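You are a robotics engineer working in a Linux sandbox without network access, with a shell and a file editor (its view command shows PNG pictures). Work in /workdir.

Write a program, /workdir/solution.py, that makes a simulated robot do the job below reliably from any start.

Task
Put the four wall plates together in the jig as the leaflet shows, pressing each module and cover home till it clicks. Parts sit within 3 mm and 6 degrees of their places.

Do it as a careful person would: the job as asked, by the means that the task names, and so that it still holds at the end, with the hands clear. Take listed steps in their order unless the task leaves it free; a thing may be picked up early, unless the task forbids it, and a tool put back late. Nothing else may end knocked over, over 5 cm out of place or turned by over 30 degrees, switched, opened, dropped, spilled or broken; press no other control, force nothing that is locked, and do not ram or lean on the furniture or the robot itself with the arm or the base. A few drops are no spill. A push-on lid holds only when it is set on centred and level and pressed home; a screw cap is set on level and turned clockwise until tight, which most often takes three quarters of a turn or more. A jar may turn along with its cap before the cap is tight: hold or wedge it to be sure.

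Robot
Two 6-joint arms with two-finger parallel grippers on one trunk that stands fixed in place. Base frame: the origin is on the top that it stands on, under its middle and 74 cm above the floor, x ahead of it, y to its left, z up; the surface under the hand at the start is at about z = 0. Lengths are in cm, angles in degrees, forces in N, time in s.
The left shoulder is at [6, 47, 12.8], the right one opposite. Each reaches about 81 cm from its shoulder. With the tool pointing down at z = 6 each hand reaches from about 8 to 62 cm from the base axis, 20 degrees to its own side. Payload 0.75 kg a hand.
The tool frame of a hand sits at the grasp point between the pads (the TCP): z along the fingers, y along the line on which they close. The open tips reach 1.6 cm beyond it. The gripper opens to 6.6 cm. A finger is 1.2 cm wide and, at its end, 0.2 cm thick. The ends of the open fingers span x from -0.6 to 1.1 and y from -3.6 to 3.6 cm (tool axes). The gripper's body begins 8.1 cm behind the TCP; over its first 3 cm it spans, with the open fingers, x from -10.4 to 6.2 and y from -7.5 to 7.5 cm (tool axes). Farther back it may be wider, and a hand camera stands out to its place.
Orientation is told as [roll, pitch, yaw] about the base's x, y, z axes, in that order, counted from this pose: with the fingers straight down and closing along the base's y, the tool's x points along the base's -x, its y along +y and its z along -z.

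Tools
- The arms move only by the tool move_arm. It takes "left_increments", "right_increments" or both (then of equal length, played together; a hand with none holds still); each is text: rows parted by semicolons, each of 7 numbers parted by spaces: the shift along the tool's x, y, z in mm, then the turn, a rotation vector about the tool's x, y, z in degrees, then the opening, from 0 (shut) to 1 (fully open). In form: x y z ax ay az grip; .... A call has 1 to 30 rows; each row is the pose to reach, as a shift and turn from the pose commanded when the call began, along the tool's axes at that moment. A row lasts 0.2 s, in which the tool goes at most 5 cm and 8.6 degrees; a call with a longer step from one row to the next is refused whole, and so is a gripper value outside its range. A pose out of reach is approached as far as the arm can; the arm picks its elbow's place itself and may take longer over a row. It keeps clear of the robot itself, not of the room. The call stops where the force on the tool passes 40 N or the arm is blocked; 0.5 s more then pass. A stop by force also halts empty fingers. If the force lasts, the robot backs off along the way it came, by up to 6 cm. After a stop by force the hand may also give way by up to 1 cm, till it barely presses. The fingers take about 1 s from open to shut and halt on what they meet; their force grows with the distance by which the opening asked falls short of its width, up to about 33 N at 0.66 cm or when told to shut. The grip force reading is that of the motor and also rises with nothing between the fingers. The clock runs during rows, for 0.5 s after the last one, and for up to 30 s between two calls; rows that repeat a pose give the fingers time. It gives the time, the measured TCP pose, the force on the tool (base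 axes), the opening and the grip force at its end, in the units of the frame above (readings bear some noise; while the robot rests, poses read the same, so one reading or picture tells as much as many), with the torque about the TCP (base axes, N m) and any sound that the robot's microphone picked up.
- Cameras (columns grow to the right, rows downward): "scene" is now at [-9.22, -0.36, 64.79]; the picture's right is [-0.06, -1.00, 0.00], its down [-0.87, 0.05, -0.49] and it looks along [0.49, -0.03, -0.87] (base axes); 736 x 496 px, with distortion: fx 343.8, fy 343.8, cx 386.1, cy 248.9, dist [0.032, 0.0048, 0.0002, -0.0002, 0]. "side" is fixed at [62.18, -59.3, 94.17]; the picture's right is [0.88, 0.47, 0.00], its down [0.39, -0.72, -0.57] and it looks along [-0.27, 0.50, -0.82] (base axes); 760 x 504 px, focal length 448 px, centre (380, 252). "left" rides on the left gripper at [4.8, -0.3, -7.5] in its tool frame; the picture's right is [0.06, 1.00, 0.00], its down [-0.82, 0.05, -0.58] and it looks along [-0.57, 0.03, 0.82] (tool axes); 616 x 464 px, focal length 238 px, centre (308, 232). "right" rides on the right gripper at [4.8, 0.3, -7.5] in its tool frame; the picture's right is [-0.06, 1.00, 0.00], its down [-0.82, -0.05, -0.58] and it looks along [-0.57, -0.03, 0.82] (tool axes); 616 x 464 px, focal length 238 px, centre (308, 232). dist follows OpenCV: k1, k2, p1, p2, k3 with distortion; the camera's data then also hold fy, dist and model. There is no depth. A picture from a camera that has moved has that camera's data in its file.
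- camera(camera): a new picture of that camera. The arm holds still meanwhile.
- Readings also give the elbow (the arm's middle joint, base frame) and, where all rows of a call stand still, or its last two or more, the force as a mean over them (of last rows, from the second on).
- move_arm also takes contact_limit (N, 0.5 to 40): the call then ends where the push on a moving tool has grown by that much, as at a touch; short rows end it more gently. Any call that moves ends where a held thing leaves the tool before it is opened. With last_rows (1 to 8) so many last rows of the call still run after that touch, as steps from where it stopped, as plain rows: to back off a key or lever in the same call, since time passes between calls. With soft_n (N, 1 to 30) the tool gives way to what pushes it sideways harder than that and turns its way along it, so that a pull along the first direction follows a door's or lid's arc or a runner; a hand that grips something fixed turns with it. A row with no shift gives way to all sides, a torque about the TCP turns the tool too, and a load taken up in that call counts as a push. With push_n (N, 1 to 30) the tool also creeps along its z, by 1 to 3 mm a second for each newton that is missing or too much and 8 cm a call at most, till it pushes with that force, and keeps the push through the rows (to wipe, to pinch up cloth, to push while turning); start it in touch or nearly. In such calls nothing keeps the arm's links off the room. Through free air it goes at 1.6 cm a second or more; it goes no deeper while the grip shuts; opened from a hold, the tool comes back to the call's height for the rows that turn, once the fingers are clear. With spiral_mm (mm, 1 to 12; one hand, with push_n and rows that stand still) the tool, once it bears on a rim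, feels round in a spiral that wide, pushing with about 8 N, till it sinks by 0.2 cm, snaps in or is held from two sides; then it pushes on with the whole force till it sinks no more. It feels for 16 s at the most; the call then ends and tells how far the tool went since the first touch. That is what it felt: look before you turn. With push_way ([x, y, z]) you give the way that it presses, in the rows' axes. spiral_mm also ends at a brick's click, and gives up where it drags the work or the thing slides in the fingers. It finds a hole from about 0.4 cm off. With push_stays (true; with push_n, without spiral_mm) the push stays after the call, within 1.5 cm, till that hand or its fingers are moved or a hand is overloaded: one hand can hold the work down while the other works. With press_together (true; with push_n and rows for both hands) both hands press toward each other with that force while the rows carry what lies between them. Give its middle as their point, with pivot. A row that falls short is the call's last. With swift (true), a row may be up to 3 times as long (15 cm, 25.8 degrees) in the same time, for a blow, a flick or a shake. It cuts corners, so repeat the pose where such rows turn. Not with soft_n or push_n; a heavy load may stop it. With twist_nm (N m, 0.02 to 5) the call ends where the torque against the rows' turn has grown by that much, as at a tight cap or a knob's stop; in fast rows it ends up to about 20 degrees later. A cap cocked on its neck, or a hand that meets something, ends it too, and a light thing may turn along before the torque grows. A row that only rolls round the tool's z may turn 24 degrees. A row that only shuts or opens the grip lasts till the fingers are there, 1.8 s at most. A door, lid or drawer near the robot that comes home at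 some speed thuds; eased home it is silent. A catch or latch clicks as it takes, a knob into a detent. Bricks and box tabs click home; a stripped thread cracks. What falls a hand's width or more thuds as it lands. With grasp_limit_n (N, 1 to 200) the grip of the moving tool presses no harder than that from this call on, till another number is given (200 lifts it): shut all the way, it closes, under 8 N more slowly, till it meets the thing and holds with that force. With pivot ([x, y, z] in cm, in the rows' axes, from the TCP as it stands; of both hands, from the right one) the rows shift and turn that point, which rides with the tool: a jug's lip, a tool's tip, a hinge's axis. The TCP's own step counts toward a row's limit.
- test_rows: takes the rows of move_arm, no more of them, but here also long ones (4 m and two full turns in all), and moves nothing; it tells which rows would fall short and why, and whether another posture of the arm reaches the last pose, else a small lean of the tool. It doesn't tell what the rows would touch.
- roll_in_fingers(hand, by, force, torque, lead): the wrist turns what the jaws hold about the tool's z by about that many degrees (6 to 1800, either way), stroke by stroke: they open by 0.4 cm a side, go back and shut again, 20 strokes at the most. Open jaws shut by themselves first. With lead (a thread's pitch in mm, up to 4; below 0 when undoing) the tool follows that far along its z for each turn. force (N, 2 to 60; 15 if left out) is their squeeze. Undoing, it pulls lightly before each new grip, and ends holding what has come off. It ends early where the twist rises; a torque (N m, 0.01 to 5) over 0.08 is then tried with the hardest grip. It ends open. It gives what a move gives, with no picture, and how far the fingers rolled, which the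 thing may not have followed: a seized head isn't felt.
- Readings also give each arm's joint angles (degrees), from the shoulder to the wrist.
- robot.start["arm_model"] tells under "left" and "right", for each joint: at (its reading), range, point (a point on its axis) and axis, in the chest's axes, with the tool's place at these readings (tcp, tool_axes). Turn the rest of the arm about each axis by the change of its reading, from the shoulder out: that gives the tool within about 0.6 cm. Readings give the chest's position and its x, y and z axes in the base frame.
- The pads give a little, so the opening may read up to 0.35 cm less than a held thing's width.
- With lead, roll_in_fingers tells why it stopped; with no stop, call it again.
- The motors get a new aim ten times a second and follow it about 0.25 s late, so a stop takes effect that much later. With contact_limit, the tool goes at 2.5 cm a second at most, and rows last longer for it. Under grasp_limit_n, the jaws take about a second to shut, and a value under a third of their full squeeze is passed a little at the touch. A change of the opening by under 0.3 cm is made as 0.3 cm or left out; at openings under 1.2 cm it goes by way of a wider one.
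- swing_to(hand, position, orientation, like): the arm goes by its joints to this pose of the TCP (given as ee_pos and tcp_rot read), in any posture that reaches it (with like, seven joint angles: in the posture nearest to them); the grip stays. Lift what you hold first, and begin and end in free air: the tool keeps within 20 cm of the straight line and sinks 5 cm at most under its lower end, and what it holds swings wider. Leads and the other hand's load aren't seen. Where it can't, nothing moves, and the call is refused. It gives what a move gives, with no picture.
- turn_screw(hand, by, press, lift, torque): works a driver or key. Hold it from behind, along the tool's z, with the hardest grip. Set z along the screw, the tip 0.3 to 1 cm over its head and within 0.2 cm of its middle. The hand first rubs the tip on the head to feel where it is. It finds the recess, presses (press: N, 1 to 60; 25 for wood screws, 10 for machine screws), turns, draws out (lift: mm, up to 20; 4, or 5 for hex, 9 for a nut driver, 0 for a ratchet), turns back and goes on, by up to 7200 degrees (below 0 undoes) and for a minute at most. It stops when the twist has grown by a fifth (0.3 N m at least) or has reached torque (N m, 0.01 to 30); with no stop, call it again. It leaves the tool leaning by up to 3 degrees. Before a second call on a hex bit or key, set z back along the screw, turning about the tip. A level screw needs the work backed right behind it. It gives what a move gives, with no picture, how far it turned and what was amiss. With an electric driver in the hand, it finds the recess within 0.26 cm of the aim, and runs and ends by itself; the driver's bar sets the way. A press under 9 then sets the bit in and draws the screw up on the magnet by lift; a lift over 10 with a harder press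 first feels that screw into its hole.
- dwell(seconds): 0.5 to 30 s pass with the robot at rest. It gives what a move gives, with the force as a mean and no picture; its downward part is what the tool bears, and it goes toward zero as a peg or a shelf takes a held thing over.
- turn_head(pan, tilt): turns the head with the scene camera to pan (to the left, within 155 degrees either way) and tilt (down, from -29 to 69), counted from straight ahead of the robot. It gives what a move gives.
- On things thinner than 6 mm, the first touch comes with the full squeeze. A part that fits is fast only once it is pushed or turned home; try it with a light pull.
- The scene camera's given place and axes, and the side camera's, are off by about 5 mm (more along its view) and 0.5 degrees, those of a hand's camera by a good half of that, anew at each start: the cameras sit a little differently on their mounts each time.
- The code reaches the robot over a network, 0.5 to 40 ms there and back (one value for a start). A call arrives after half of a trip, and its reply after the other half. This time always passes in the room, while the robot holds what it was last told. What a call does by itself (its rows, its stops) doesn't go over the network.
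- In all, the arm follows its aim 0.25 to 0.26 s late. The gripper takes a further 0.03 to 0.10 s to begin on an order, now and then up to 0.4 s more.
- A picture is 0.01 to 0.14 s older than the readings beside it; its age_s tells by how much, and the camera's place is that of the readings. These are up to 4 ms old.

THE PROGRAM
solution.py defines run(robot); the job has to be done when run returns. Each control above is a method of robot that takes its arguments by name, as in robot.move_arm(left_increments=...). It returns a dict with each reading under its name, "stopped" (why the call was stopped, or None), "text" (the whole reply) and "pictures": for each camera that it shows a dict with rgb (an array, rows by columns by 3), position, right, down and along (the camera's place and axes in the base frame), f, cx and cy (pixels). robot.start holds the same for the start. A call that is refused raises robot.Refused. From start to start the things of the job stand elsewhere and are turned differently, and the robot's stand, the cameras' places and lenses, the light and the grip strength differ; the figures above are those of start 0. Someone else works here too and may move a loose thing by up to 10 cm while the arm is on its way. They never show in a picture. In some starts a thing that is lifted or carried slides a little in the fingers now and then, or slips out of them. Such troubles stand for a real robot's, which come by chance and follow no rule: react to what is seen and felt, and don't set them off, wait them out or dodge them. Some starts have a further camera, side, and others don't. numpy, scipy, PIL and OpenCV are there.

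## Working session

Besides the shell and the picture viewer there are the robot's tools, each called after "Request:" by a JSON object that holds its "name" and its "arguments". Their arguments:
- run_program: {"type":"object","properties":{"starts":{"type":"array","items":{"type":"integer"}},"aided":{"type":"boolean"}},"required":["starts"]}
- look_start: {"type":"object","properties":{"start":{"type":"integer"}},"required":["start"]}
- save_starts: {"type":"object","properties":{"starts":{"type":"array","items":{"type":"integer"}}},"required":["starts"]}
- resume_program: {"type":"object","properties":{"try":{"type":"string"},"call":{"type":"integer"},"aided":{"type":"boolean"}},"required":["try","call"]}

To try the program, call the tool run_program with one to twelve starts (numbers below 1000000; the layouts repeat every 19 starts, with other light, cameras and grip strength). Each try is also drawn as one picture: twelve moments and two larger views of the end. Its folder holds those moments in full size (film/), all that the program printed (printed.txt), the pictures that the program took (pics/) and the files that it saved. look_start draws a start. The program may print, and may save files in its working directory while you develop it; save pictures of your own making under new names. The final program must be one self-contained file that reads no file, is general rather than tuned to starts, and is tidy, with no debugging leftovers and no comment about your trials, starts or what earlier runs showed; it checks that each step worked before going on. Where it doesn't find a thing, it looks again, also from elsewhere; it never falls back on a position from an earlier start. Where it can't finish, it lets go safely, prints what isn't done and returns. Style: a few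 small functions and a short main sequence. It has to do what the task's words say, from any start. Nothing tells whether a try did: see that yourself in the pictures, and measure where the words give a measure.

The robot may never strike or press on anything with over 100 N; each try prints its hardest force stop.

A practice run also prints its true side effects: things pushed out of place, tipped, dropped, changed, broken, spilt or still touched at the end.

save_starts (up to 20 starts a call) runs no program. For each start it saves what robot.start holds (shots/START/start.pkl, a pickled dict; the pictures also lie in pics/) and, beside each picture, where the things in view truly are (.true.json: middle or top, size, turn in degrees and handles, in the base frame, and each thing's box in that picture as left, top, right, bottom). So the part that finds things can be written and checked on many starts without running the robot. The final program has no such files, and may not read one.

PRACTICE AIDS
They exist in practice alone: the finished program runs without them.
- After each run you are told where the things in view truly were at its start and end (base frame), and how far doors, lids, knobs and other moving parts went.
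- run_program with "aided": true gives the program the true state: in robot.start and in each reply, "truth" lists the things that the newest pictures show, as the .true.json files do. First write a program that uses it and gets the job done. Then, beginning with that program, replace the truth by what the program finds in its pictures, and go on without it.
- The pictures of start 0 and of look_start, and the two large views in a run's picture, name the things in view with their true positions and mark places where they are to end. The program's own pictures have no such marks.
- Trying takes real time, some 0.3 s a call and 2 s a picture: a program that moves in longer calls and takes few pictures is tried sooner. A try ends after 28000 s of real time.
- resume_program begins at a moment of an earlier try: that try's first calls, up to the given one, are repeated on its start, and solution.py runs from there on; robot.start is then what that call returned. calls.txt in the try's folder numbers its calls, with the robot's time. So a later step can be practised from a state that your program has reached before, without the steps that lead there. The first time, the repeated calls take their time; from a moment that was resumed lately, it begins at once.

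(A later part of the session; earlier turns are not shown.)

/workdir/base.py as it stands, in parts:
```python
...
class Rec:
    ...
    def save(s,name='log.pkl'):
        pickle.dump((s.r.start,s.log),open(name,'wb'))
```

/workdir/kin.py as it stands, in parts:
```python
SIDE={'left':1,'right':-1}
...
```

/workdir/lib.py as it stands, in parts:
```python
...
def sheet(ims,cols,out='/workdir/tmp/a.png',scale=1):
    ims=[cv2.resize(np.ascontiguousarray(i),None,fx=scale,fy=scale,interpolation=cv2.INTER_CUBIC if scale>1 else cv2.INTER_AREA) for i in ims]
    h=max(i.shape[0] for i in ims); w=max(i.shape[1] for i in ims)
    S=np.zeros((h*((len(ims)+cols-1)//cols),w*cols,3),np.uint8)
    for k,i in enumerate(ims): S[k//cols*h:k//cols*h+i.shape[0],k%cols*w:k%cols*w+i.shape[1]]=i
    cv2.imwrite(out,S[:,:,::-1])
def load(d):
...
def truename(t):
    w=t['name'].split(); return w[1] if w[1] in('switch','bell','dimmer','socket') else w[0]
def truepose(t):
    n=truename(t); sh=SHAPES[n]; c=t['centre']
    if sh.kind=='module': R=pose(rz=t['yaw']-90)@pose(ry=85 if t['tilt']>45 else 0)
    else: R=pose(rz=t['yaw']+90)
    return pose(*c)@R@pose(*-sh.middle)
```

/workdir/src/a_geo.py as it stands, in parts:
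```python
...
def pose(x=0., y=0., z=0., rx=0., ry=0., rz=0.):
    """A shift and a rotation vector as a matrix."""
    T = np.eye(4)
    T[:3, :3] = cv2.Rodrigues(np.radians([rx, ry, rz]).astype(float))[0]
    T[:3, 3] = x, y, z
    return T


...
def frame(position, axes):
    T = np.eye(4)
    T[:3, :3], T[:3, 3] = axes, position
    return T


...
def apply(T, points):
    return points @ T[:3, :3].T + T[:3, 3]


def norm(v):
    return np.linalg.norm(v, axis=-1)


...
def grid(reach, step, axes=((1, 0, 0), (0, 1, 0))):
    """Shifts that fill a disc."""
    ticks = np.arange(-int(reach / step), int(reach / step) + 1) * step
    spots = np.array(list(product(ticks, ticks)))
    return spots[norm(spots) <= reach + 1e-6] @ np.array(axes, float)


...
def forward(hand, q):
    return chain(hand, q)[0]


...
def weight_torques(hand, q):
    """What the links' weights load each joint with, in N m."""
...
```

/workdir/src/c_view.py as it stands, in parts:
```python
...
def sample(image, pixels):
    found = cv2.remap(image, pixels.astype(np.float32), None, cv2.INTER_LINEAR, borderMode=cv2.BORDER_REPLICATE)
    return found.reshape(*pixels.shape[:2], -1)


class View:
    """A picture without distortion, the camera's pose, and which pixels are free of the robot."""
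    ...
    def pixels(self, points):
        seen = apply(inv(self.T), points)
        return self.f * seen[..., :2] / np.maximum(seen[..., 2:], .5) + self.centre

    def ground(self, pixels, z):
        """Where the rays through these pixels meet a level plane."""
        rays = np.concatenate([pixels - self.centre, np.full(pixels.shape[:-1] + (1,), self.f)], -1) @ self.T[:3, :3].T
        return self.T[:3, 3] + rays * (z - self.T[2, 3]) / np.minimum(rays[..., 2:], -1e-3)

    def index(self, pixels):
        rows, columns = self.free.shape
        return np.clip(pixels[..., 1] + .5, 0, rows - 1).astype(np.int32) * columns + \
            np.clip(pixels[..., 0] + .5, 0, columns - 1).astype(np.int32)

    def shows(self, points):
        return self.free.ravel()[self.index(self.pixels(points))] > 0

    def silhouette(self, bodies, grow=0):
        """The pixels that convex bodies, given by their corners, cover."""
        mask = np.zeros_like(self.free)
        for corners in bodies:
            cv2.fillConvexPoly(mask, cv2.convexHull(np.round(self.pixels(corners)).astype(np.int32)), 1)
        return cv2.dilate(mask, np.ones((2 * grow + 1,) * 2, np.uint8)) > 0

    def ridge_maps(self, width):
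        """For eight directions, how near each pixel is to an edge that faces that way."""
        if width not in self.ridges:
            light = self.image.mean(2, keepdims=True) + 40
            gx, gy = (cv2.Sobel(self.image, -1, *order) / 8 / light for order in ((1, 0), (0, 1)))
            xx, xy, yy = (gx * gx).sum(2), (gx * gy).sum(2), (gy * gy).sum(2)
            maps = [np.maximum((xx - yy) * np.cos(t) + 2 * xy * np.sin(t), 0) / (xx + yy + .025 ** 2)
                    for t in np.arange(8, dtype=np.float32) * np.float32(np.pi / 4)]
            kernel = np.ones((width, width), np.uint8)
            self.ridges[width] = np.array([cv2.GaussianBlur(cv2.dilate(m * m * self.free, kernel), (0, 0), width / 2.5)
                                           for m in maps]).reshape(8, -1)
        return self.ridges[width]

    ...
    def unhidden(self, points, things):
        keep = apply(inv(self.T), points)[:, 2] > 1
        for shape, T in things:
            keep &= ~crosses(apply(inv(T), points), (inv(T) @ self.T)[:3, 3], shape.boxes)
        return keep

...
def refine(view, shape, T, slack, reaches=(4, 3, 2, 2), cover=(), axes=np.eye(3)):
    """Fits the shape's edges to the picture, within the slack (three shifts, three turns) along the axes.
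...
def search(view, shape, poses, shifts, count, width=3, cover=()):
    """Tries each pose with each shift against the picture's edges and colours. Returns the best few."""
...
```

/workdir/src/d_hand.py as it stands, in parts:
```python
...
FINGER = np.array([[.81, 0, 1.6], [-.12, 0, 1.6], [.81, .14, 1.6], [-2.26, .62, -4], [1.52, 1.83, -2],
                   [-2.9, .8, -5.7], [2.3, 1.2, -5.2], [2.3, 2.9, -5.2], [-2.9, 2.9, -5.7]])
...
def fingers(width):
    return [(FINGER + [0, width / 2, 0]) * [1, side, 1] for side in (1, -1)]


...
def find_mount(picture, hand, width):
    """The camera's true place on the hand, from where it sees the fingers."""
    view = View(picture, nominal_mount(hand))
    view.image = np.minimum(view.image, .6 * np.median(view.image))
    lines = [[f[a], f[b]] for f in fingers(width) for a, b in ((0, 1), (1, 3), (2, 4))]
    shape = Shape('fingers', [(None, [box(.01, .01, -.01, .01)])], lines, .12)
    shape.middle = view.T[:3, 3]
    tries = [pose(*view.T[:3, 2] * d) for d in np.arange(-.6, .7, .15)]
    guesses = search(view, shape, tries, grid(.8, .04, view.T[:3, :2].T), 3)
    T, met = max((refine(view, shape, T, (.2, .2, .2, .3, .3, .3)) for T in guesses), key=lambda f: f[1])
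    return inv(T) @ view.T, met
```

```bash
cd /workdir; cat > /tmp/s5.py <<'E'
import sys; sys.path.insert(0,'/workdir')
from lib import *
C=pickle.load(open('tmp/cal.pkl','rb'))
for mode in (0,1,2):
  print('mode',mode); FL=[]
  for s,(Tj,Tt,mounts,obs) in C.items():
    obs=[(h,q,Tr,Tc,weight_torques(h,q),Tr@inv(forward(h,q))) for h,q,Tr,Tc,met in obs if met>.8]
    def res(p):
        J=pose(p[0],p[1],p[2],rz=p[3]); out=[]
        for h,q,Tr,Tc,g,fix in obs:
            k=0 if h=='left' else 1; d=p[4+6*k:10+6*k]+g*p[16:22]
            if mode>=2: d=d+np.tanh(g/.03)*p[34:40]
            T=fix@forward(h,q+d)
            if mode>=1: T=T@pose(*p[22+6*k:28+6*k])
            out.append(gap(T,J@Tc@inv(mounts[h]))/[.05,.05,.05,.15,.15,.15])
        return np.r_[np.concatenate(out),p[4:16]/2,p[16:22]/2,p[22:34]/np.tile([.15,.15,.15,.4,.4,.4],2),p[34:40]/1,p[2]/.3]
    p=np.zeros(40); p[:2]=Tj[:2,3]; r=least_squares(res,p,loss='soft_l1'); p=r.x; e=r.fun[:6*len(obs)].reshape(-1,6)*[.05,.05,.05,.15,.15,.15]
    print(s,p[:4],'rms',np.sqrt((e**2).mean(0)),'flex',p[17:22],'play' ,p[35:40] if mode==2 else ''); FL.append(p)
  FL=np.array(FL); print('off',FL[:,4:16].mean(0),FL[:,4:16].std(0)); print('tool',FL[:,22:34].mean(0),FL[:,22:34].std(0))
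print(obs[0][4],obs[6][4])
E
python3 /tmp/s5.py
```

```text
mode 0
1901 [30.1  -6.32 -0.12 -0.06] rms [0.07 0.08 0.04 0.16 0.19 0.13] flex [ 0.07 -0.03  1.07  1.41  0.19] play 
1902 [29.66 -6.6  -0.27  0.14] rms [0.06 0.07 0.04 0.18 0.27 0.05] flex [ 0.06 -0.06  1.33  0.51 -0.05] play 
1903 [29.9   3.91 -0.29  0.51] rms [0.09 0.09 0.05 0.14 0.15 0.06] flex [ 0.02 -0.15  1.05  0.72  0.02] play 
1904 [29.33 -6.74 -0.29  0.19] rms [0.07 0.1  0.04 0.16 0.2  0.06] flex [ 0.09 -0.09  1.05  0.45  0.04] play 
1905 [29.43 -6.92 -0.56 -0.4 ] rms [0.14 0.09 0.06 0.13 0.62 0.05] flex [-0.01  0.15  0.5   0.82  0.06] play 
1906 [30.11 -1.37 -0.52 -0.31] rms [0.07 0.09 0.05 0.13 0.16 0.13] flex [ 0.    0.01 -0.1   0.57  0.02] play 
1907 [30.02 -6.36 -0.22 -0.03] rms [0.08 0.11 0.04 0.11 0.19 0.06] flex [ 0.09 -0.06  1.11  0.49  0.01] play 
1908 [29.69 -6.68 -0.08 -0.93] rms [0.07 0.08 0.06 0.12 0.15 0.12] flex [ 0.07 -0.01  0.83  0.99  0.19] play 
1909 [25.52 -1.41 -0.41  0.06] rms [0.05 0.09 0.04 0.13 0.15 0.06] flex [ 0.05  0.13  0.78  0.31 -0.02] play 
1910 [29.38 -1.67 -0.39  0.19] rms [0.06 0.09 0.04 0.13 0.11 0.08] flex [0.03 0.01 0.58 1.   0.09] play 
off [-0.3  -0.7   0.7   0.41 -0.38  0.77 -0.17 -0.76  0.73  0.92 -0.19 -0.27] [1.32 0.66 0.56 3.37 1.24 1.53 0.89 0.79 0.57 2.61 1.4  2.78]
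tool [0. 0. 0. 0. 0. 0. 0. 0. 0. 0. 0. 0.] [0. 0. 0. 0. 0. 0. 0. 0. 0. 0. 0. 0.]
mode 1
1901 [30.2  -6.33  0.08 -0.09] rms [0.04 0.05 0.04 0.08 0.1  0.13] flex [ 0.07 -0.18  0.08  0.6   0.19] play 
1902 [29.71 -6.55  0.02  0.03] rms [0.04 0.03 0.03 0.06 0.12 0.04] flex [ 0.08 -0.19 -0.05 -0.36 -0.04] play 
1903 [29.84  3.91  0.01  0.57] rms [0.07 0.03 0.03 0.1  0.07 0.05] flex [ 0.05 -0.36  0.22  0.17  0.01] play 
1904 [29.45 -6.74 -0.04  0.15] rms [0.05 0.04 0.04 0.13 0.17 0.04] flex [ 0.1  -0.19  0.44  0.05  0.02] play 
1905 [29.33 -6.92 -0.14 -0.28] rms [0.16 0.03 0.05 0.1  0.51 0.05] flex [ 0.03 -0.03 -0.14  0.11  0.05] play 
1906 [30.04 -1.32 -0.18 -0.33] rms [0.05 0.04 0.04 0.1  0.11 0.1 ] flex [ 0.02 -0.1  -0.47 -0.09  0.  ] play 
1907 [30.09 -6.4  -0.05  0.07] rms [0.06 0.04 0.04 0.08 0.18 0.04] flex [ 0.1  -0.09  0.35 -0.21 -0.01] play 
1908 [29.72 -6.68  0.11 -0.95] rms [0.05 0.05 0.06 0.09 0.12 0.12] flex [ 0.08 -0.04  0.19  0.53  0.19] play 
1909 [25.51 -1.41 -0.19  0.14] rms [0.03 0.04 0.03 0.08 0.08 0.06] flex [ 0.07 -0.05  0.2   0.11 -0.03] play 
1910 [29.36 -1.65 -0.07  0.17] rms [0.02 0.03 0.03 0.09 0.05 0.07] flex [ 0.05 -0.25 -0.13  0.35  0.08] play 
off [-0.27 -0.77  0.93  0.48 -0.19  0.74 -0.19 -0.81  0.94  0.84 -0.04 -0.28] [1.35 0.5  0.48 3.39 1.27 1.51 0.9  0.66 0.43 2.58 1.41 2.74]
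tool [ 0.1  -0.01 -0.18  0.06  0.09  0.02  0.11  0.01 -0.2  -0.04  0.11 -0.01] [0.02 0.03 0.04 0.1  0.1  0.04 0.01 0.02 0.06 0.1  0.13 0.05]
mode 2
1901 [30.2  -6.33  0.1  -0.11] rms [0.04 0.04 0.04 0.08 0.08 0.09] flex [ 0.08 -0.23  0.99  1.62  0.1 ] play [-0.39  0.35 -0.12 -0.18  1.52]
1902 [29.69 -6.55  0.    0.03] rms [0.04 0.03 0.03 0.07 0.11 0.04] flex [ 0.08 -0.24 -0.65 -0.22 -0.02] play [-0.36  0.49  0.07 -0.02 -0.17]
1903 [29.83  3.91  0.    0.57] rms [0.07 0.03 0.03 0.1  0.07 0.05] flex [ 0.05 -0.4   0.12  0.37  0.  ] play [-0.22  0.53  0.01 -0.03  0.03]
1904 [29.44 -6.74 -0.04  0.15] rms [0.05 0.04 0.04 0.13 0.16 0.04] flex [ 0.1  -0.24  0.59  0.18  0.01] play [-0.49  0.58 -0.02 -0.02  0.08]
1905 [29.33 -6.92 -0.15 -0.28] rms [0.16 0.03 0.05 0.1  0.5  0.05] flex [ 0.02 -0.04 -0.42 -0.07  0.03] play [-0.02  0.12  0.04  0.03  0.22]
1906 [30.06 -1.32 -0.17 -0.33] rms [0.05 0.04 0.04 0.1  0.1  0.1 ] flex [ 0.02 -0.12 -0.26 -0.33  0.  ] play [ 0.1   0.13 -0.02  0.04  0.01]
1907 [30.07 -6.4  -0.06  0.07] rms [0.06 0.04 0.04 0.08 0.17 0.04] flex [ 0.1  -0.15  0.08  0.03 -0.  ] play [-0.5   0.5   0.03 -0.03 -0.03]
1908 [29.71 -6.68  0.11 -0.98] rms [0.05 0.05 0.06 0.1  0.1  0.09] flex [ 0.09 -0.07  0.29  1.16  0.1 ] play [-0.39  0.18 -0.01 -0.09  1.55]
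1909 [25.5  -1.41 -0.21  0.14] rms [0.03 0.04 0.03 0.08 0.07 0.06] flex [ 0.07 -0.07 -0.42  0.1  -0.01] play [-0.27  0.31  0.08  0.01 -0.1 ]
1910 [29.35 -1.65 -0.07  0.18] rms [0.02 0.03 0.03 0.09 0.05 0.06] flex [ 0.05 -0.29 -0.09  0.55  0.05] play [-0.16  0.38 -0.   -0.03  0.43]
off [-0.28 -0.54  0.71  0.48 -0.2   0.74 -0.18 -0.57  0.72  0.83 -0.04 -0.26] [1.34 0.35 0.37 3.39 1.27 1.52 0.9  0.52 0.34 2.58 1.42 2.71]
tool [ 0.11 -0.01 -0.18  0.05  0.09  0.02  0.11  0.01 -0.2  -0.03  0.12 -0.01] [0.02 0.03 0.04 0.1  0.12 0.04 0.01 0.02 0.07 0.1  0.11 0.05]
[ 0.    6.01  3.3  -0.05  0.01  0.  ] [ 0.    2.77  3.2   0.15  0.28 -0.  ]
```

```bash
cd /workdir; python3 - <<'E'
import re
s=open('src/d_hand.py').read()
s=s.replace("(FINGER + [0, width / 2, 0])","(FINGER + [0, width / 2 + .065, 0])").replace("np.arange(-.6, .7, .15)","np.arange(-1.05, 1.1, .15)").replace("(.2, .2, .2, .3, .3, .3)","(.2, .2, .2, .2, .2, .2)")
open('src/d_hand.py','w').write(s)
E
python3 /tmp/s4.py | grep -A1 '^   left' | grep left | head -4| cut -c1-200; sed -i 's/for mode in (0,1,2)/for mode in (1,)/; s/print(s,p\[:4\]/0 and print(s,p[:4]/' /tmp/s5.py; python3 /tmp/s5.py
cat >> lib.py <<'E'
def rd(h,r): return frame(r[h+'_ee_pos'],Rotation.from_euler('xyz',r[h+'_tcp_rot'],degrees=True).as_matrix())@DOWN
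def q6(h,q7):
    q=np.delete(np.array(q7,float),2); return q*[-1,1,1,-1,1,-1] if h=='left' else q
E
cat > /tmp/s6.py <<'E'
import sys; sys.path.insert(0,'/workdir')
from lib import *
C=pickle.load(open('tmp/cal.pkl','rb')); FLEX=np.array([0,.06,-.15,0,0,0]); DATA={}
View.paint_maps=np.zeros((12,464*616),np.float32)
for s,(Tj,Tt,mounts,obs) in C.items():
    obs=[(h,q,Tr,Tc,weight_torques(h,q),Tr@inv(forward(h,q))) for h,q,Tr,Tc,met in obs if met>.8]
    def res(p):
        J=pose(p[0],p[1],0,rz=p[2]); out=[]
        for h,q,Tr,Tc,g,fix in obs:
            k=0 if h=='left' else 1; out.append(gap(fix@forward(h,q+p[3+6*k:9+6*k]+g*FLEX),J@Tc@inv(mounts[h]))/[.05,.05,.05,.15,.15,.15])
        return np.r_[np.concatenate(out),(p[3:].reshape(2,6)-[0,-.9,1.1,0,0,0]).ravel()/np.tile([1.3,.6,.5,3.2,1.4,2.3],2),(p[:2]-Tj[:2,3])/.5,p[2]/.3]
    p=np.zeros(15); p[:2]=Tj[:2,3]; p=least_squares(res,p,loss='soft_l1').x
    S,log,V=load(f'runs/005_start{s}'); E=[]; DATA[s]=[]; meds=[]
    for x in V:
        h=x['cam']
        if h not in SIDE: continue
        Tr=rd(h,x['read']); q=q6(h,x['read'][h+'_joint angles']); k=0 if h=='left' else 1
        Tool=Tr@inv(forward(h,q))@forward(h,q+p[3+6*k:9+6*k]+weight_torques(h,q)*FLEX); v=View(x['pic'],Tool@mounts[h]); v.free[v.silhouette([apply(Tool,f) for f in fingers(x['read'][h+'_width'])],4)]=0
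        if h=='left': meds.append(np.median(v.rgb[v.free>0],0).astype(int).tolist())
        if not x['about']: continue
        rec=[]
        for t in x['truth']:
            sh=SHAPES[truename(t)]; T=truepose(t)
            if norm(T[:3,3]-v.T[:3,3])>24 or v.shows(apply(T,sh.edge)).mean()<.7 or 2<t['tilt']<80 or apply(inv(v.T),T[:3,3])[2]<4: continue
            G=search(v,sh,[pose(0,0,z)@T for z in(-.3,0,.3)],grid(1.5,.1),3); T1,met=max((refine(v,sh,g,(.3,.3,.3,2,2,2)) for g in G),key=lambda f:f[1])
            if met>.75: rec.append((truename(t),T1))
            if t['name']==x['about'] and met>.75: E.append(np.r_[apply(T1,sh.middle)-apply(T,sh.middle),gap(T,T1)[3:],met,sh.kind=='module',sh.kind=='frame'])
        DATA[s].append((x['pic'],v.T,v.free,rec,x['about'],Tool))
    E=np.array(E); print(s,len(E),'mean',E[:,:7].mean(0),'sd',E[:,:6].std(0),'z by kind',E[E[:,7]>0,2].mean().round(2),E[E[:,8]>0,2].mean().round(2))
    if s<1903: print(meds)
pickle.dump(DATA,open('tmp/hover.pkl','wb'))
E
python3 /tmp/s6.py
```

```text
   left [(array([-0.26, -0.05,  0.21]), 0.97), (array([-0.28,  0.03, -0.23]), 0.89), (array([-0.28, -0.06,  0.25]), 0.97), (array([-0.28, -0.04,  0.21]), 0.96)]
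   left [(array([ 0.02, -0.19, -0.58]), 0.98), (array([ 0.01, -0.09, -1.11]), 0.94), (array([-0.  , -0.19, -0.58]), 0.96), (array([ 0.01, -0.18, -0.59]), 0.95)]
   left [(array([-0.11, -0.  , -0.31]), 0.98), (array([-0.11, -0.01, -0.38]), 0.8), (array([-0.13, -0.  , -0.31]), 0.92), (array([-0.12, -0.  , -0.31]), 0.93)]
   left [(array([-0.03,  0.2 , -0.6 ]), 0.92), (array([-0.07, -0.35,  1.46]), 0.67), (array([-0.03,  0.23, -0.67]), 0.93), (array([-0.02,  0.24, -0.68]), 0.87)]
mode 1
off [-0.24 -0.7   0.9   0.49 -0.14  0.77 -0.22 -0.74  0.92  0.82  0.01 -0.29] [1.31 0.53 0.5  3.39 1.26 1.51 0.9  0.67 0.46 2.58 1.41 2.75]
tool [ 0.02 -0.   -0.03  0.06  0.05  0.02  0.03  0.01 -0.06 -0.01  0.1  -0.01] [0.01 0.02 0.04 0.13 0.12 0.04 0.01 0.02 0.05 0.11 0.17 0.05]
[ 0.    6.01  3.3  -0.05  0.01  0.  ] [ 0.    2.77  3.2   0.15  0.28 -0.  ]
1901 16 mean [ 0.1   0.32  0.16 -0.01 -0.18 -0.04  0.92] sd [0.09 0.17 0.1  0.64 0.43 0.39] z by kind 0.17 0.14
[[130, 126, 123], [137, 131, 133], [189, 167, 149], [156, 137, 121], [144, 124, 106], [184, 163, 146], [173, 154, 143], [182, 162, 145], [188, 169, 156], [209, 187, 167], [160, 147, 134], [171, 152, 144], [159, 141, 129], [152, 136, 123], [177, 160, 144], [166, 147, 129], [154, 139, 123], [165, 150, 135], [177, 158, 141], [161, 142, 129]]
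1902 17 mean [-0.42 -0.02  0.07 -0.05 -0.1   0.08  0.92] sd [0.1  0.11 0.1  0.71 0.6  0.28] z by kind 0.06 0.16
[[181, 167, 146], [168, 154, 139], [224, 189, 149], [219, 184, 143], [205, 173, 134], [230, 193, 154], [210, 178, 144], [213, 179, 144], [214, 182, 151], [242, 206, 165], [193, 162, 131], [231, 197, 166], [208, 177, 146], [181, 156, 136], [210, 178, 143], [229, 201, 166], [191, 160, 132]]
1903 18 mean [-0.43  0.35  0.    0.03  0.01  0.26  0.88] sd [0.4  0.19 0.1  0.45 0.53 0.34] z by kind 0.0 -0.04
1904 16 mean [-0.62 -0.1   0.07 -0.07  0.2   0.13  0.89] sd [0.14 0.07 0.11 0.73 0.73 0.35] z by kind 0.05 0.17
1905 15 mean [-0.72 -0.3   0.04 -0.12 -0.45 -0.09  0.9 ] sd [0.19 0.15 0.09 0.73 0.8  0.31] z by kind 0.02 0.12
1906 15 mean [ 0.09  0.14  0.   -0.    0.1  -0.36  0.89] sd [0.21 0.13 0.08 0.98 0.5  0.34] z by kind -0.01 0.07
1907 19 mean [ 0.13  0.23  0.09 -0.12 -0.18  0.02  0.91] sd [0.13 0.11 0.07 0.47 0.44 0.29] z by kind 0.09 0.11
1908 16 mean [-0.24 -0.1   0.14  0.03  0.03 -0.77  0.91] sd [0.32 0.25 0.15 0.84 0.63 0.46] z by kind 0.14 0.12
1909 15 mean [ 0.55  0.11  0.08  0.11 -0.12 -0.01  0.89] sd [0.05 0.06 0.1  0.69 0.68 0.29] z by kind 0.07 0.15
1910 15 mean [-0.67 -0.11  0.04 -0.08  0.44  0.01  0.9 ] sd [0.11 0.15 0.11 0.62 1.   0.29] z by kind 0.02 0.13
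```

```bash
cd /workdir; python3 - <<'E'
s=open('src/c_view.py').read()
s=s.replace('''    def ridge_maps(self, width):''','''    @cached_property
    def colours(self):
        """Each pixel's brightness and two hue measures, as logarithms relative to the table's wood."""
        logs = np.log(self.image + 8)
        colours = logs @ np.array([[1 / 3, 1, 0], [1 / 3, -1, 1], [1 / 3, 0, -1]], np.float32)
        rows, columns = self.free.shape
        spots = self.ground(np.stack(np.meshgrid(np.arange(4, columns, 8), np.arange(4, rows, 8)), -1), 0)
        coarse, free = colours[4::8, 4::8], self.free[4::8, 4::8] > 0
        table = free & (abs(spots[..., 0] - 28) < 24) & (abs(spots[..., 1]) < 60)
        beside_jig = table & ((abs(spots[..., 0] - 29) > 11) | (abs(spots[..., 1]) > 24))
        wood = np.median(coarse[next((m for m in (beside_jig, table) if m.sum() > 150), free)], 0)
        weight = ((norm((coarse - wood)[..., 1:]) < .06) & table & (coarse[..., 0] > wood[0] - .45)).astype(np.float32)
        blur = lambda a: cv2.GaussianBlur(a, (0, 0), 5)
        local = wood + blur((coarse - wood) * weight[..., None]) / (blur(weight)[..., None] + .01)
        return colours - cv2.resize(local, (columns, rows))

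    def ridge_maps(self, width):''')
open('src/c_view.py','w').write(s)
E
cat > /tmp/s7.py <<'E'
import sys; sys.path.insert(0,'/workdir')
from lib import *
D=pickle.load(open('tmp/hover.pkl','rb')); cams=pickle.load(open('tmp/scenecams.pkl','rb')); C=pickle.load(open('tmp/cal.pkl','rb')); R=[]; rng=np.random.default_rng(0)
def add(v,rec,cam,s,Tj):
    for n,T in rec:
        sh=SHAPES[n]; others=[(SHAPES[m],U) for m,U in rec if U is not T]+[(SHAPES['jig'],Tj)]
        pts=apply(T,sh.skin); nz=(sh.normal@T[:3,:3].T); e=v.T[:3,3]-pts; c=(nz*e).sum(1)/norm(e); k=(c>.25)&v.unhidden(pts,[(sh,T)]+others)&v.shows(pts)
        f=v.colours.reshape(-1,3)[v.index(v.pixels(pts[k]))]; R.append(np.c_[f,sh.paint[k],nz[k,2],sh.area[k]*c[k],np.full(k.sum(),cam),np.full(k.sum(),s)])
    if cam:
        P=np.c_[rng.uniform(10,50,1500),rng.uniform(-55,55,1500),np.zeros(1500)]; 
        P=np.r_[P,apply(Tj,np.c_[rng.uniform(-7,7,200),rng.uniform(-17,17,200),np.full(200,2.4)])]
        m=v.silhouette([apply(truepose(t),SHAPES[truename(t)].corners) for t in TR if apply(inv(v.T),np.array(t['centre']))[2]>3],12); k=v.shows(P)&~m.ravel()[v.index(v.pixels(P))]&(apply(inv(v.T),P)[:,2]>3)
        R.append(np.c_[v.colours.reshape(-1,3)[v.index(v.pixels(P[k]))],np.full(k.sum(),12),np.ones(k.sum()),np.ones(k.sum())*.2,np.full(k.sum(),cam),np.full(k.sum(),s)])
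for k,s in enumerate(D):
    S,log,V=load(f'runs/005_start{s}'); TR=V[0]['truth']; Tj=C[s][1]
    add(View(V[0]['pic'],cams[k]),[(truename(t),truepose(t)) for t in TR if not 2<t['tilt']<80],0,s,Tj)
    for P,T,free,rec,about,_ in D[s]:
        v=View(P,T); v.free=free; add(v,rec,1,s,Tj)
R=np.concatenate(R); np.save('tmp/col.npy',R)
cols=[(150,150,150),(255,130,0),(0,170,170),(150,0,220),(255,255,255),(0,200,0),(50,90,255),(255,150,200),(255,0,0),(255,255,0),(90,60,60),(0,255,255),(160,110,40)]
ims=[]
for cam in (0,1):
  for mode in (0,1):
    im=np.zeros((520,640,3),np.uint8); Q=R[R[:,6]==cam]; Q=Q[rng.permutation(len(Q))[:60000]]
    for r in Q:
        if mode==0: x,y=250+r[1]*380,260-r[2]*380
        else:
            if r[3] not in(0,4,10,11,12): continue
            x,y=450+r[0]*320,130-r[2]*900
        if 0<=x<640 and 0<=y<520: im[int(y),int(x)]=cols[int(r[3])]
    ims.append(im)
sheet(ims,2)
for i,p in enumerate(PAINTS+['wood']):
    line='%7s'%p
    for cam in(0,1):
        for top in(1,0):
            Q=R[(R[:,3]==i)&(R[:,6]==cam)&((R[:,4]>.7)==top)]
            if len(Q): m=np.median(Q[:,:3],0); line+=' | %s %s'%(m,1.48*np.median(abs(Q[:,:3]-m),0))
    print(line)
E
python3 /tmp/s7.py
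```

```text
   grey | [-0.12 -0.08 -0.15] [0.07 0.01 0.02] | [-0.67 -0.06 -0.12] [0.25 0.03 0.04] | [-0.06 -0.09 -0.16] [0.1  0.01 0.01] | [-0.82 -0.07 -0.13] [0.19 0.02 0.03]
 orange | [-0.25  0.29  0.26] [0.06 0.04 0.07] | [-0.7   0.36  0.23] [0.22 0.09 0.11] | [-0.22  0.36  0.31] [0.11 0.03 0.07] | [-0.87  0.33  0.07] [0.16 0.07 0.08]
   teal | [-0.31 -0.48 -0.13] [0.06 0.11 0.02] | [-0.81 -0.37 -0.09] [0.22 0.17 0.04] | [-0.3  -0.59 -0.14] [0.11 0.07 0.01] | [-0.99 -0.28 -0.11] [0.17 0.08 0.02]
 purple | [-0.3   0.09 -0.46] [0.08 0.02 0.08] | [-0.72  0.08 -0.42] [0.2  0.03 0.11] | [-0.18  0.09 -0.52] [0.08 0.02 0.03] | [-0.83  0.02 -0.33] [0.17 0.03 0.07]
  white | [ 0.24 -0.07 -0.12] [0.07 0.01 0.02] | [-0.06 -0.03 -0.07] [0.22 0.03 0.04] | [ 0.26 -0.07 -0.13] [0.14 0.01 0.02] | [-0.08 -0.03 -0.07] [0.17 0.04 0.06]
  green | [-0.18 -0.28  0.13] [0.07 0.04 0.02] | [-0.35 -0.19  0.11] [0.13 0.06 0.03] | [-0.1  -0.3   0.14] [0.11 0.02 0.02] | [-0.65 -0.2   0.14] [0.08 0.03 0.02]
   blue | [-0.19 -0.35 -0.38] [0.05 0.06 0.04] | [-0.36 -0.26 -0.33] [0.16 0.1  0.07] | [-0.03 -0.36 -0.38] [0.11 0.04 0.03] | [-0.33 -0.25 -0.32] [0.19 0.07 0.06]
   pink
    red | [-0.37  0.51 -0.06] [0.08 0.09 0.03] | [-0.57  0.41 -0.02] [0.15 0.17 0.05] | [-0.39  0.67 -0.07] [0.09 0.07 0.03] | [-0.6   0.42 -0.03] [0.18 0.13 0.04]
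 yellow | [-0.07  0.04  0.44] [0.07 0.02 0.12] | [-0.43  0.09  0.41] [0.17 0.03 0.18] | [-0.08  0.07  0.51] [0.16 0.03 0.13] | [-0.54  0.13  0.37] [0.15 0.03 0.14]
  black | [-0.68 -0.04 -0.13] [0.12 0.03 0.05] | [-0.73 -0.   -0.04] [0.2  0.02 0.05] | [-0.67 -0.07 -0.16] [0.14 0.02 0.02] | [-0.69 -0.02 -0.07] [0.22 0.03 0.05]
   body | [-0.34 -0.06 -0.14] [0.08 0.02 0.03] | [-0.7  -0.   -0.04] [0.18 0.03 0.05] | [-0.34 -0.08 -0.17] [0.13 0.01 0.02] | [-0.74 -0.02 -0.07] [0.16 0.03 0.05]
   wood | [-0.01  0.01  0.01] [0.11 0.03 0.04]
```

View /workdir/tmp/a.png

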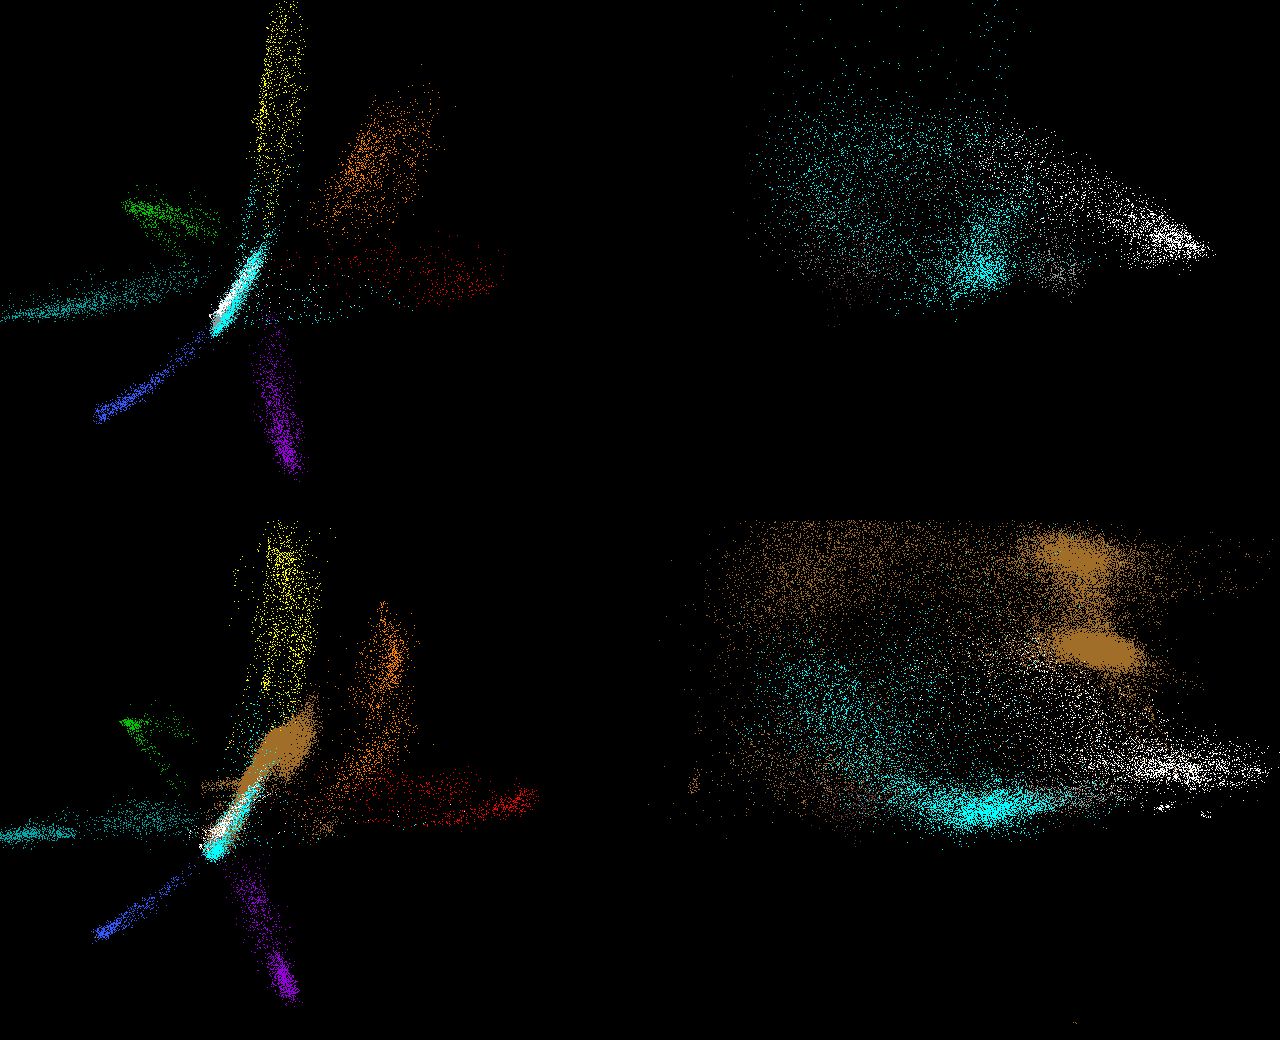

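```bash
cd /workdir; cat > /tmp/s8.py <<'E'
import sys; sys.path.insert(0,'/workdir')
from lib import *
cams=pickle.load(open('tmp/scenecams.pkl','rb')); ims=[]
for k,s in enumerate(range(1901,1911)):
    S,log,V=load(f'runs/005_start{s}'); v=View(V[0]['pic'],cams[k]); c=v.colours
    g=v.ground(np.stack(np.meshgrid(np.arange(736),np.arange(496)),-1),1); m=(g[...,0]<45)&(g[...,0]>8)&(g[...,1]<-15)&(g[...,1]>-62)&(c[...,1]>.12)&(c[...,1]<.35)&(c[...,2]<-.03)
    m=cv2.erode(m.astype(np.uint8),np.ones((3,3)))>0; print(s,m.sum(),np.median(c[m],0),end=' ')
    xs=np.arange(60,46,-.1); 
    for y in (12,-18):
        P=np.stack(np.broadcast_arrays(xs[:,None],y+np.linspace(-5,5,30),0),-1); pr=np.median(sample(c,v.pixels(P)),1); d=pr[:-4,0]-pr[4:,0]; i=np.where(d>.6*d.max())[0][-1]; print('foot %.1f'%xs[i+2],end=' ')
    print()
    if k in(0,1,3,8):
        P=np.stack(np.broadcast_arrays(np.arange(56,14,-.1)[:,None],np.arange(-14,-62,-.1)[None],1.2),-1); im=sample(v.rgb,v.pixels(P)).copy(); im[60::100,::4]=(255,0,0); im[::4,60::100]=(255,0,0); ims.append(im)
D=pickle.load(open('tmp/hover.pkl','rb'))
for s,i in((1901,'green cover plate'),(1902,'yellow dimmer module'),(1907,'white switch module'),(1906,'white cover plate')):
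    for P,T,free,rec,about,_ in D[s][::-1]:
        if about==i: v=View(P,T); break
    G=np.stack(np.broadcast_arrays(np.arange(56,14,-.1)[:,None],np.arange(-14,-62,-.1)[None],1.2),-1); im=sample(v.rgb,v.pixels(G)).copy(); im[~v.shows(G)]=0; im[60::100,::4]=(255,0,0); im[::4,60::100]=(255,0,0); ims.append(im)
sheet(ims,4)
E
python3 /tmp/s8.py
```

```text
1901 429 [-0.06  0.19 -0.12] foot 47.3 foot 55.3 
1902 714 [-0.11  0.21 -0.12] foot 54.5 foot 46.3 
1903 371 [-0.02  0.19 -0.12] foot 48.2 foot 46.5 
1904 619 [ 0.02  0.19 -0.12] foot 54.0 foot 50.0 
1905 458 [-0.23  0.21 -0.11] foot 53.9 foot 54.7 
1906 578 [-0.1   0.2  -0.13] foot 54.5 foot 55.0 
1907 444 [-0.1  0.2 -0.1] foot 47.2 foot 54.6 
1908 782 [-0.18  0.21 -0.12] foot 54.2 foot 48.9 
1909 815 [-0.06  0.2  -0.13] foot 49.9 foot 49.5 
1910 523 [-0.06  0.2  -0.13] foot 55.3 foot 54.5 
```

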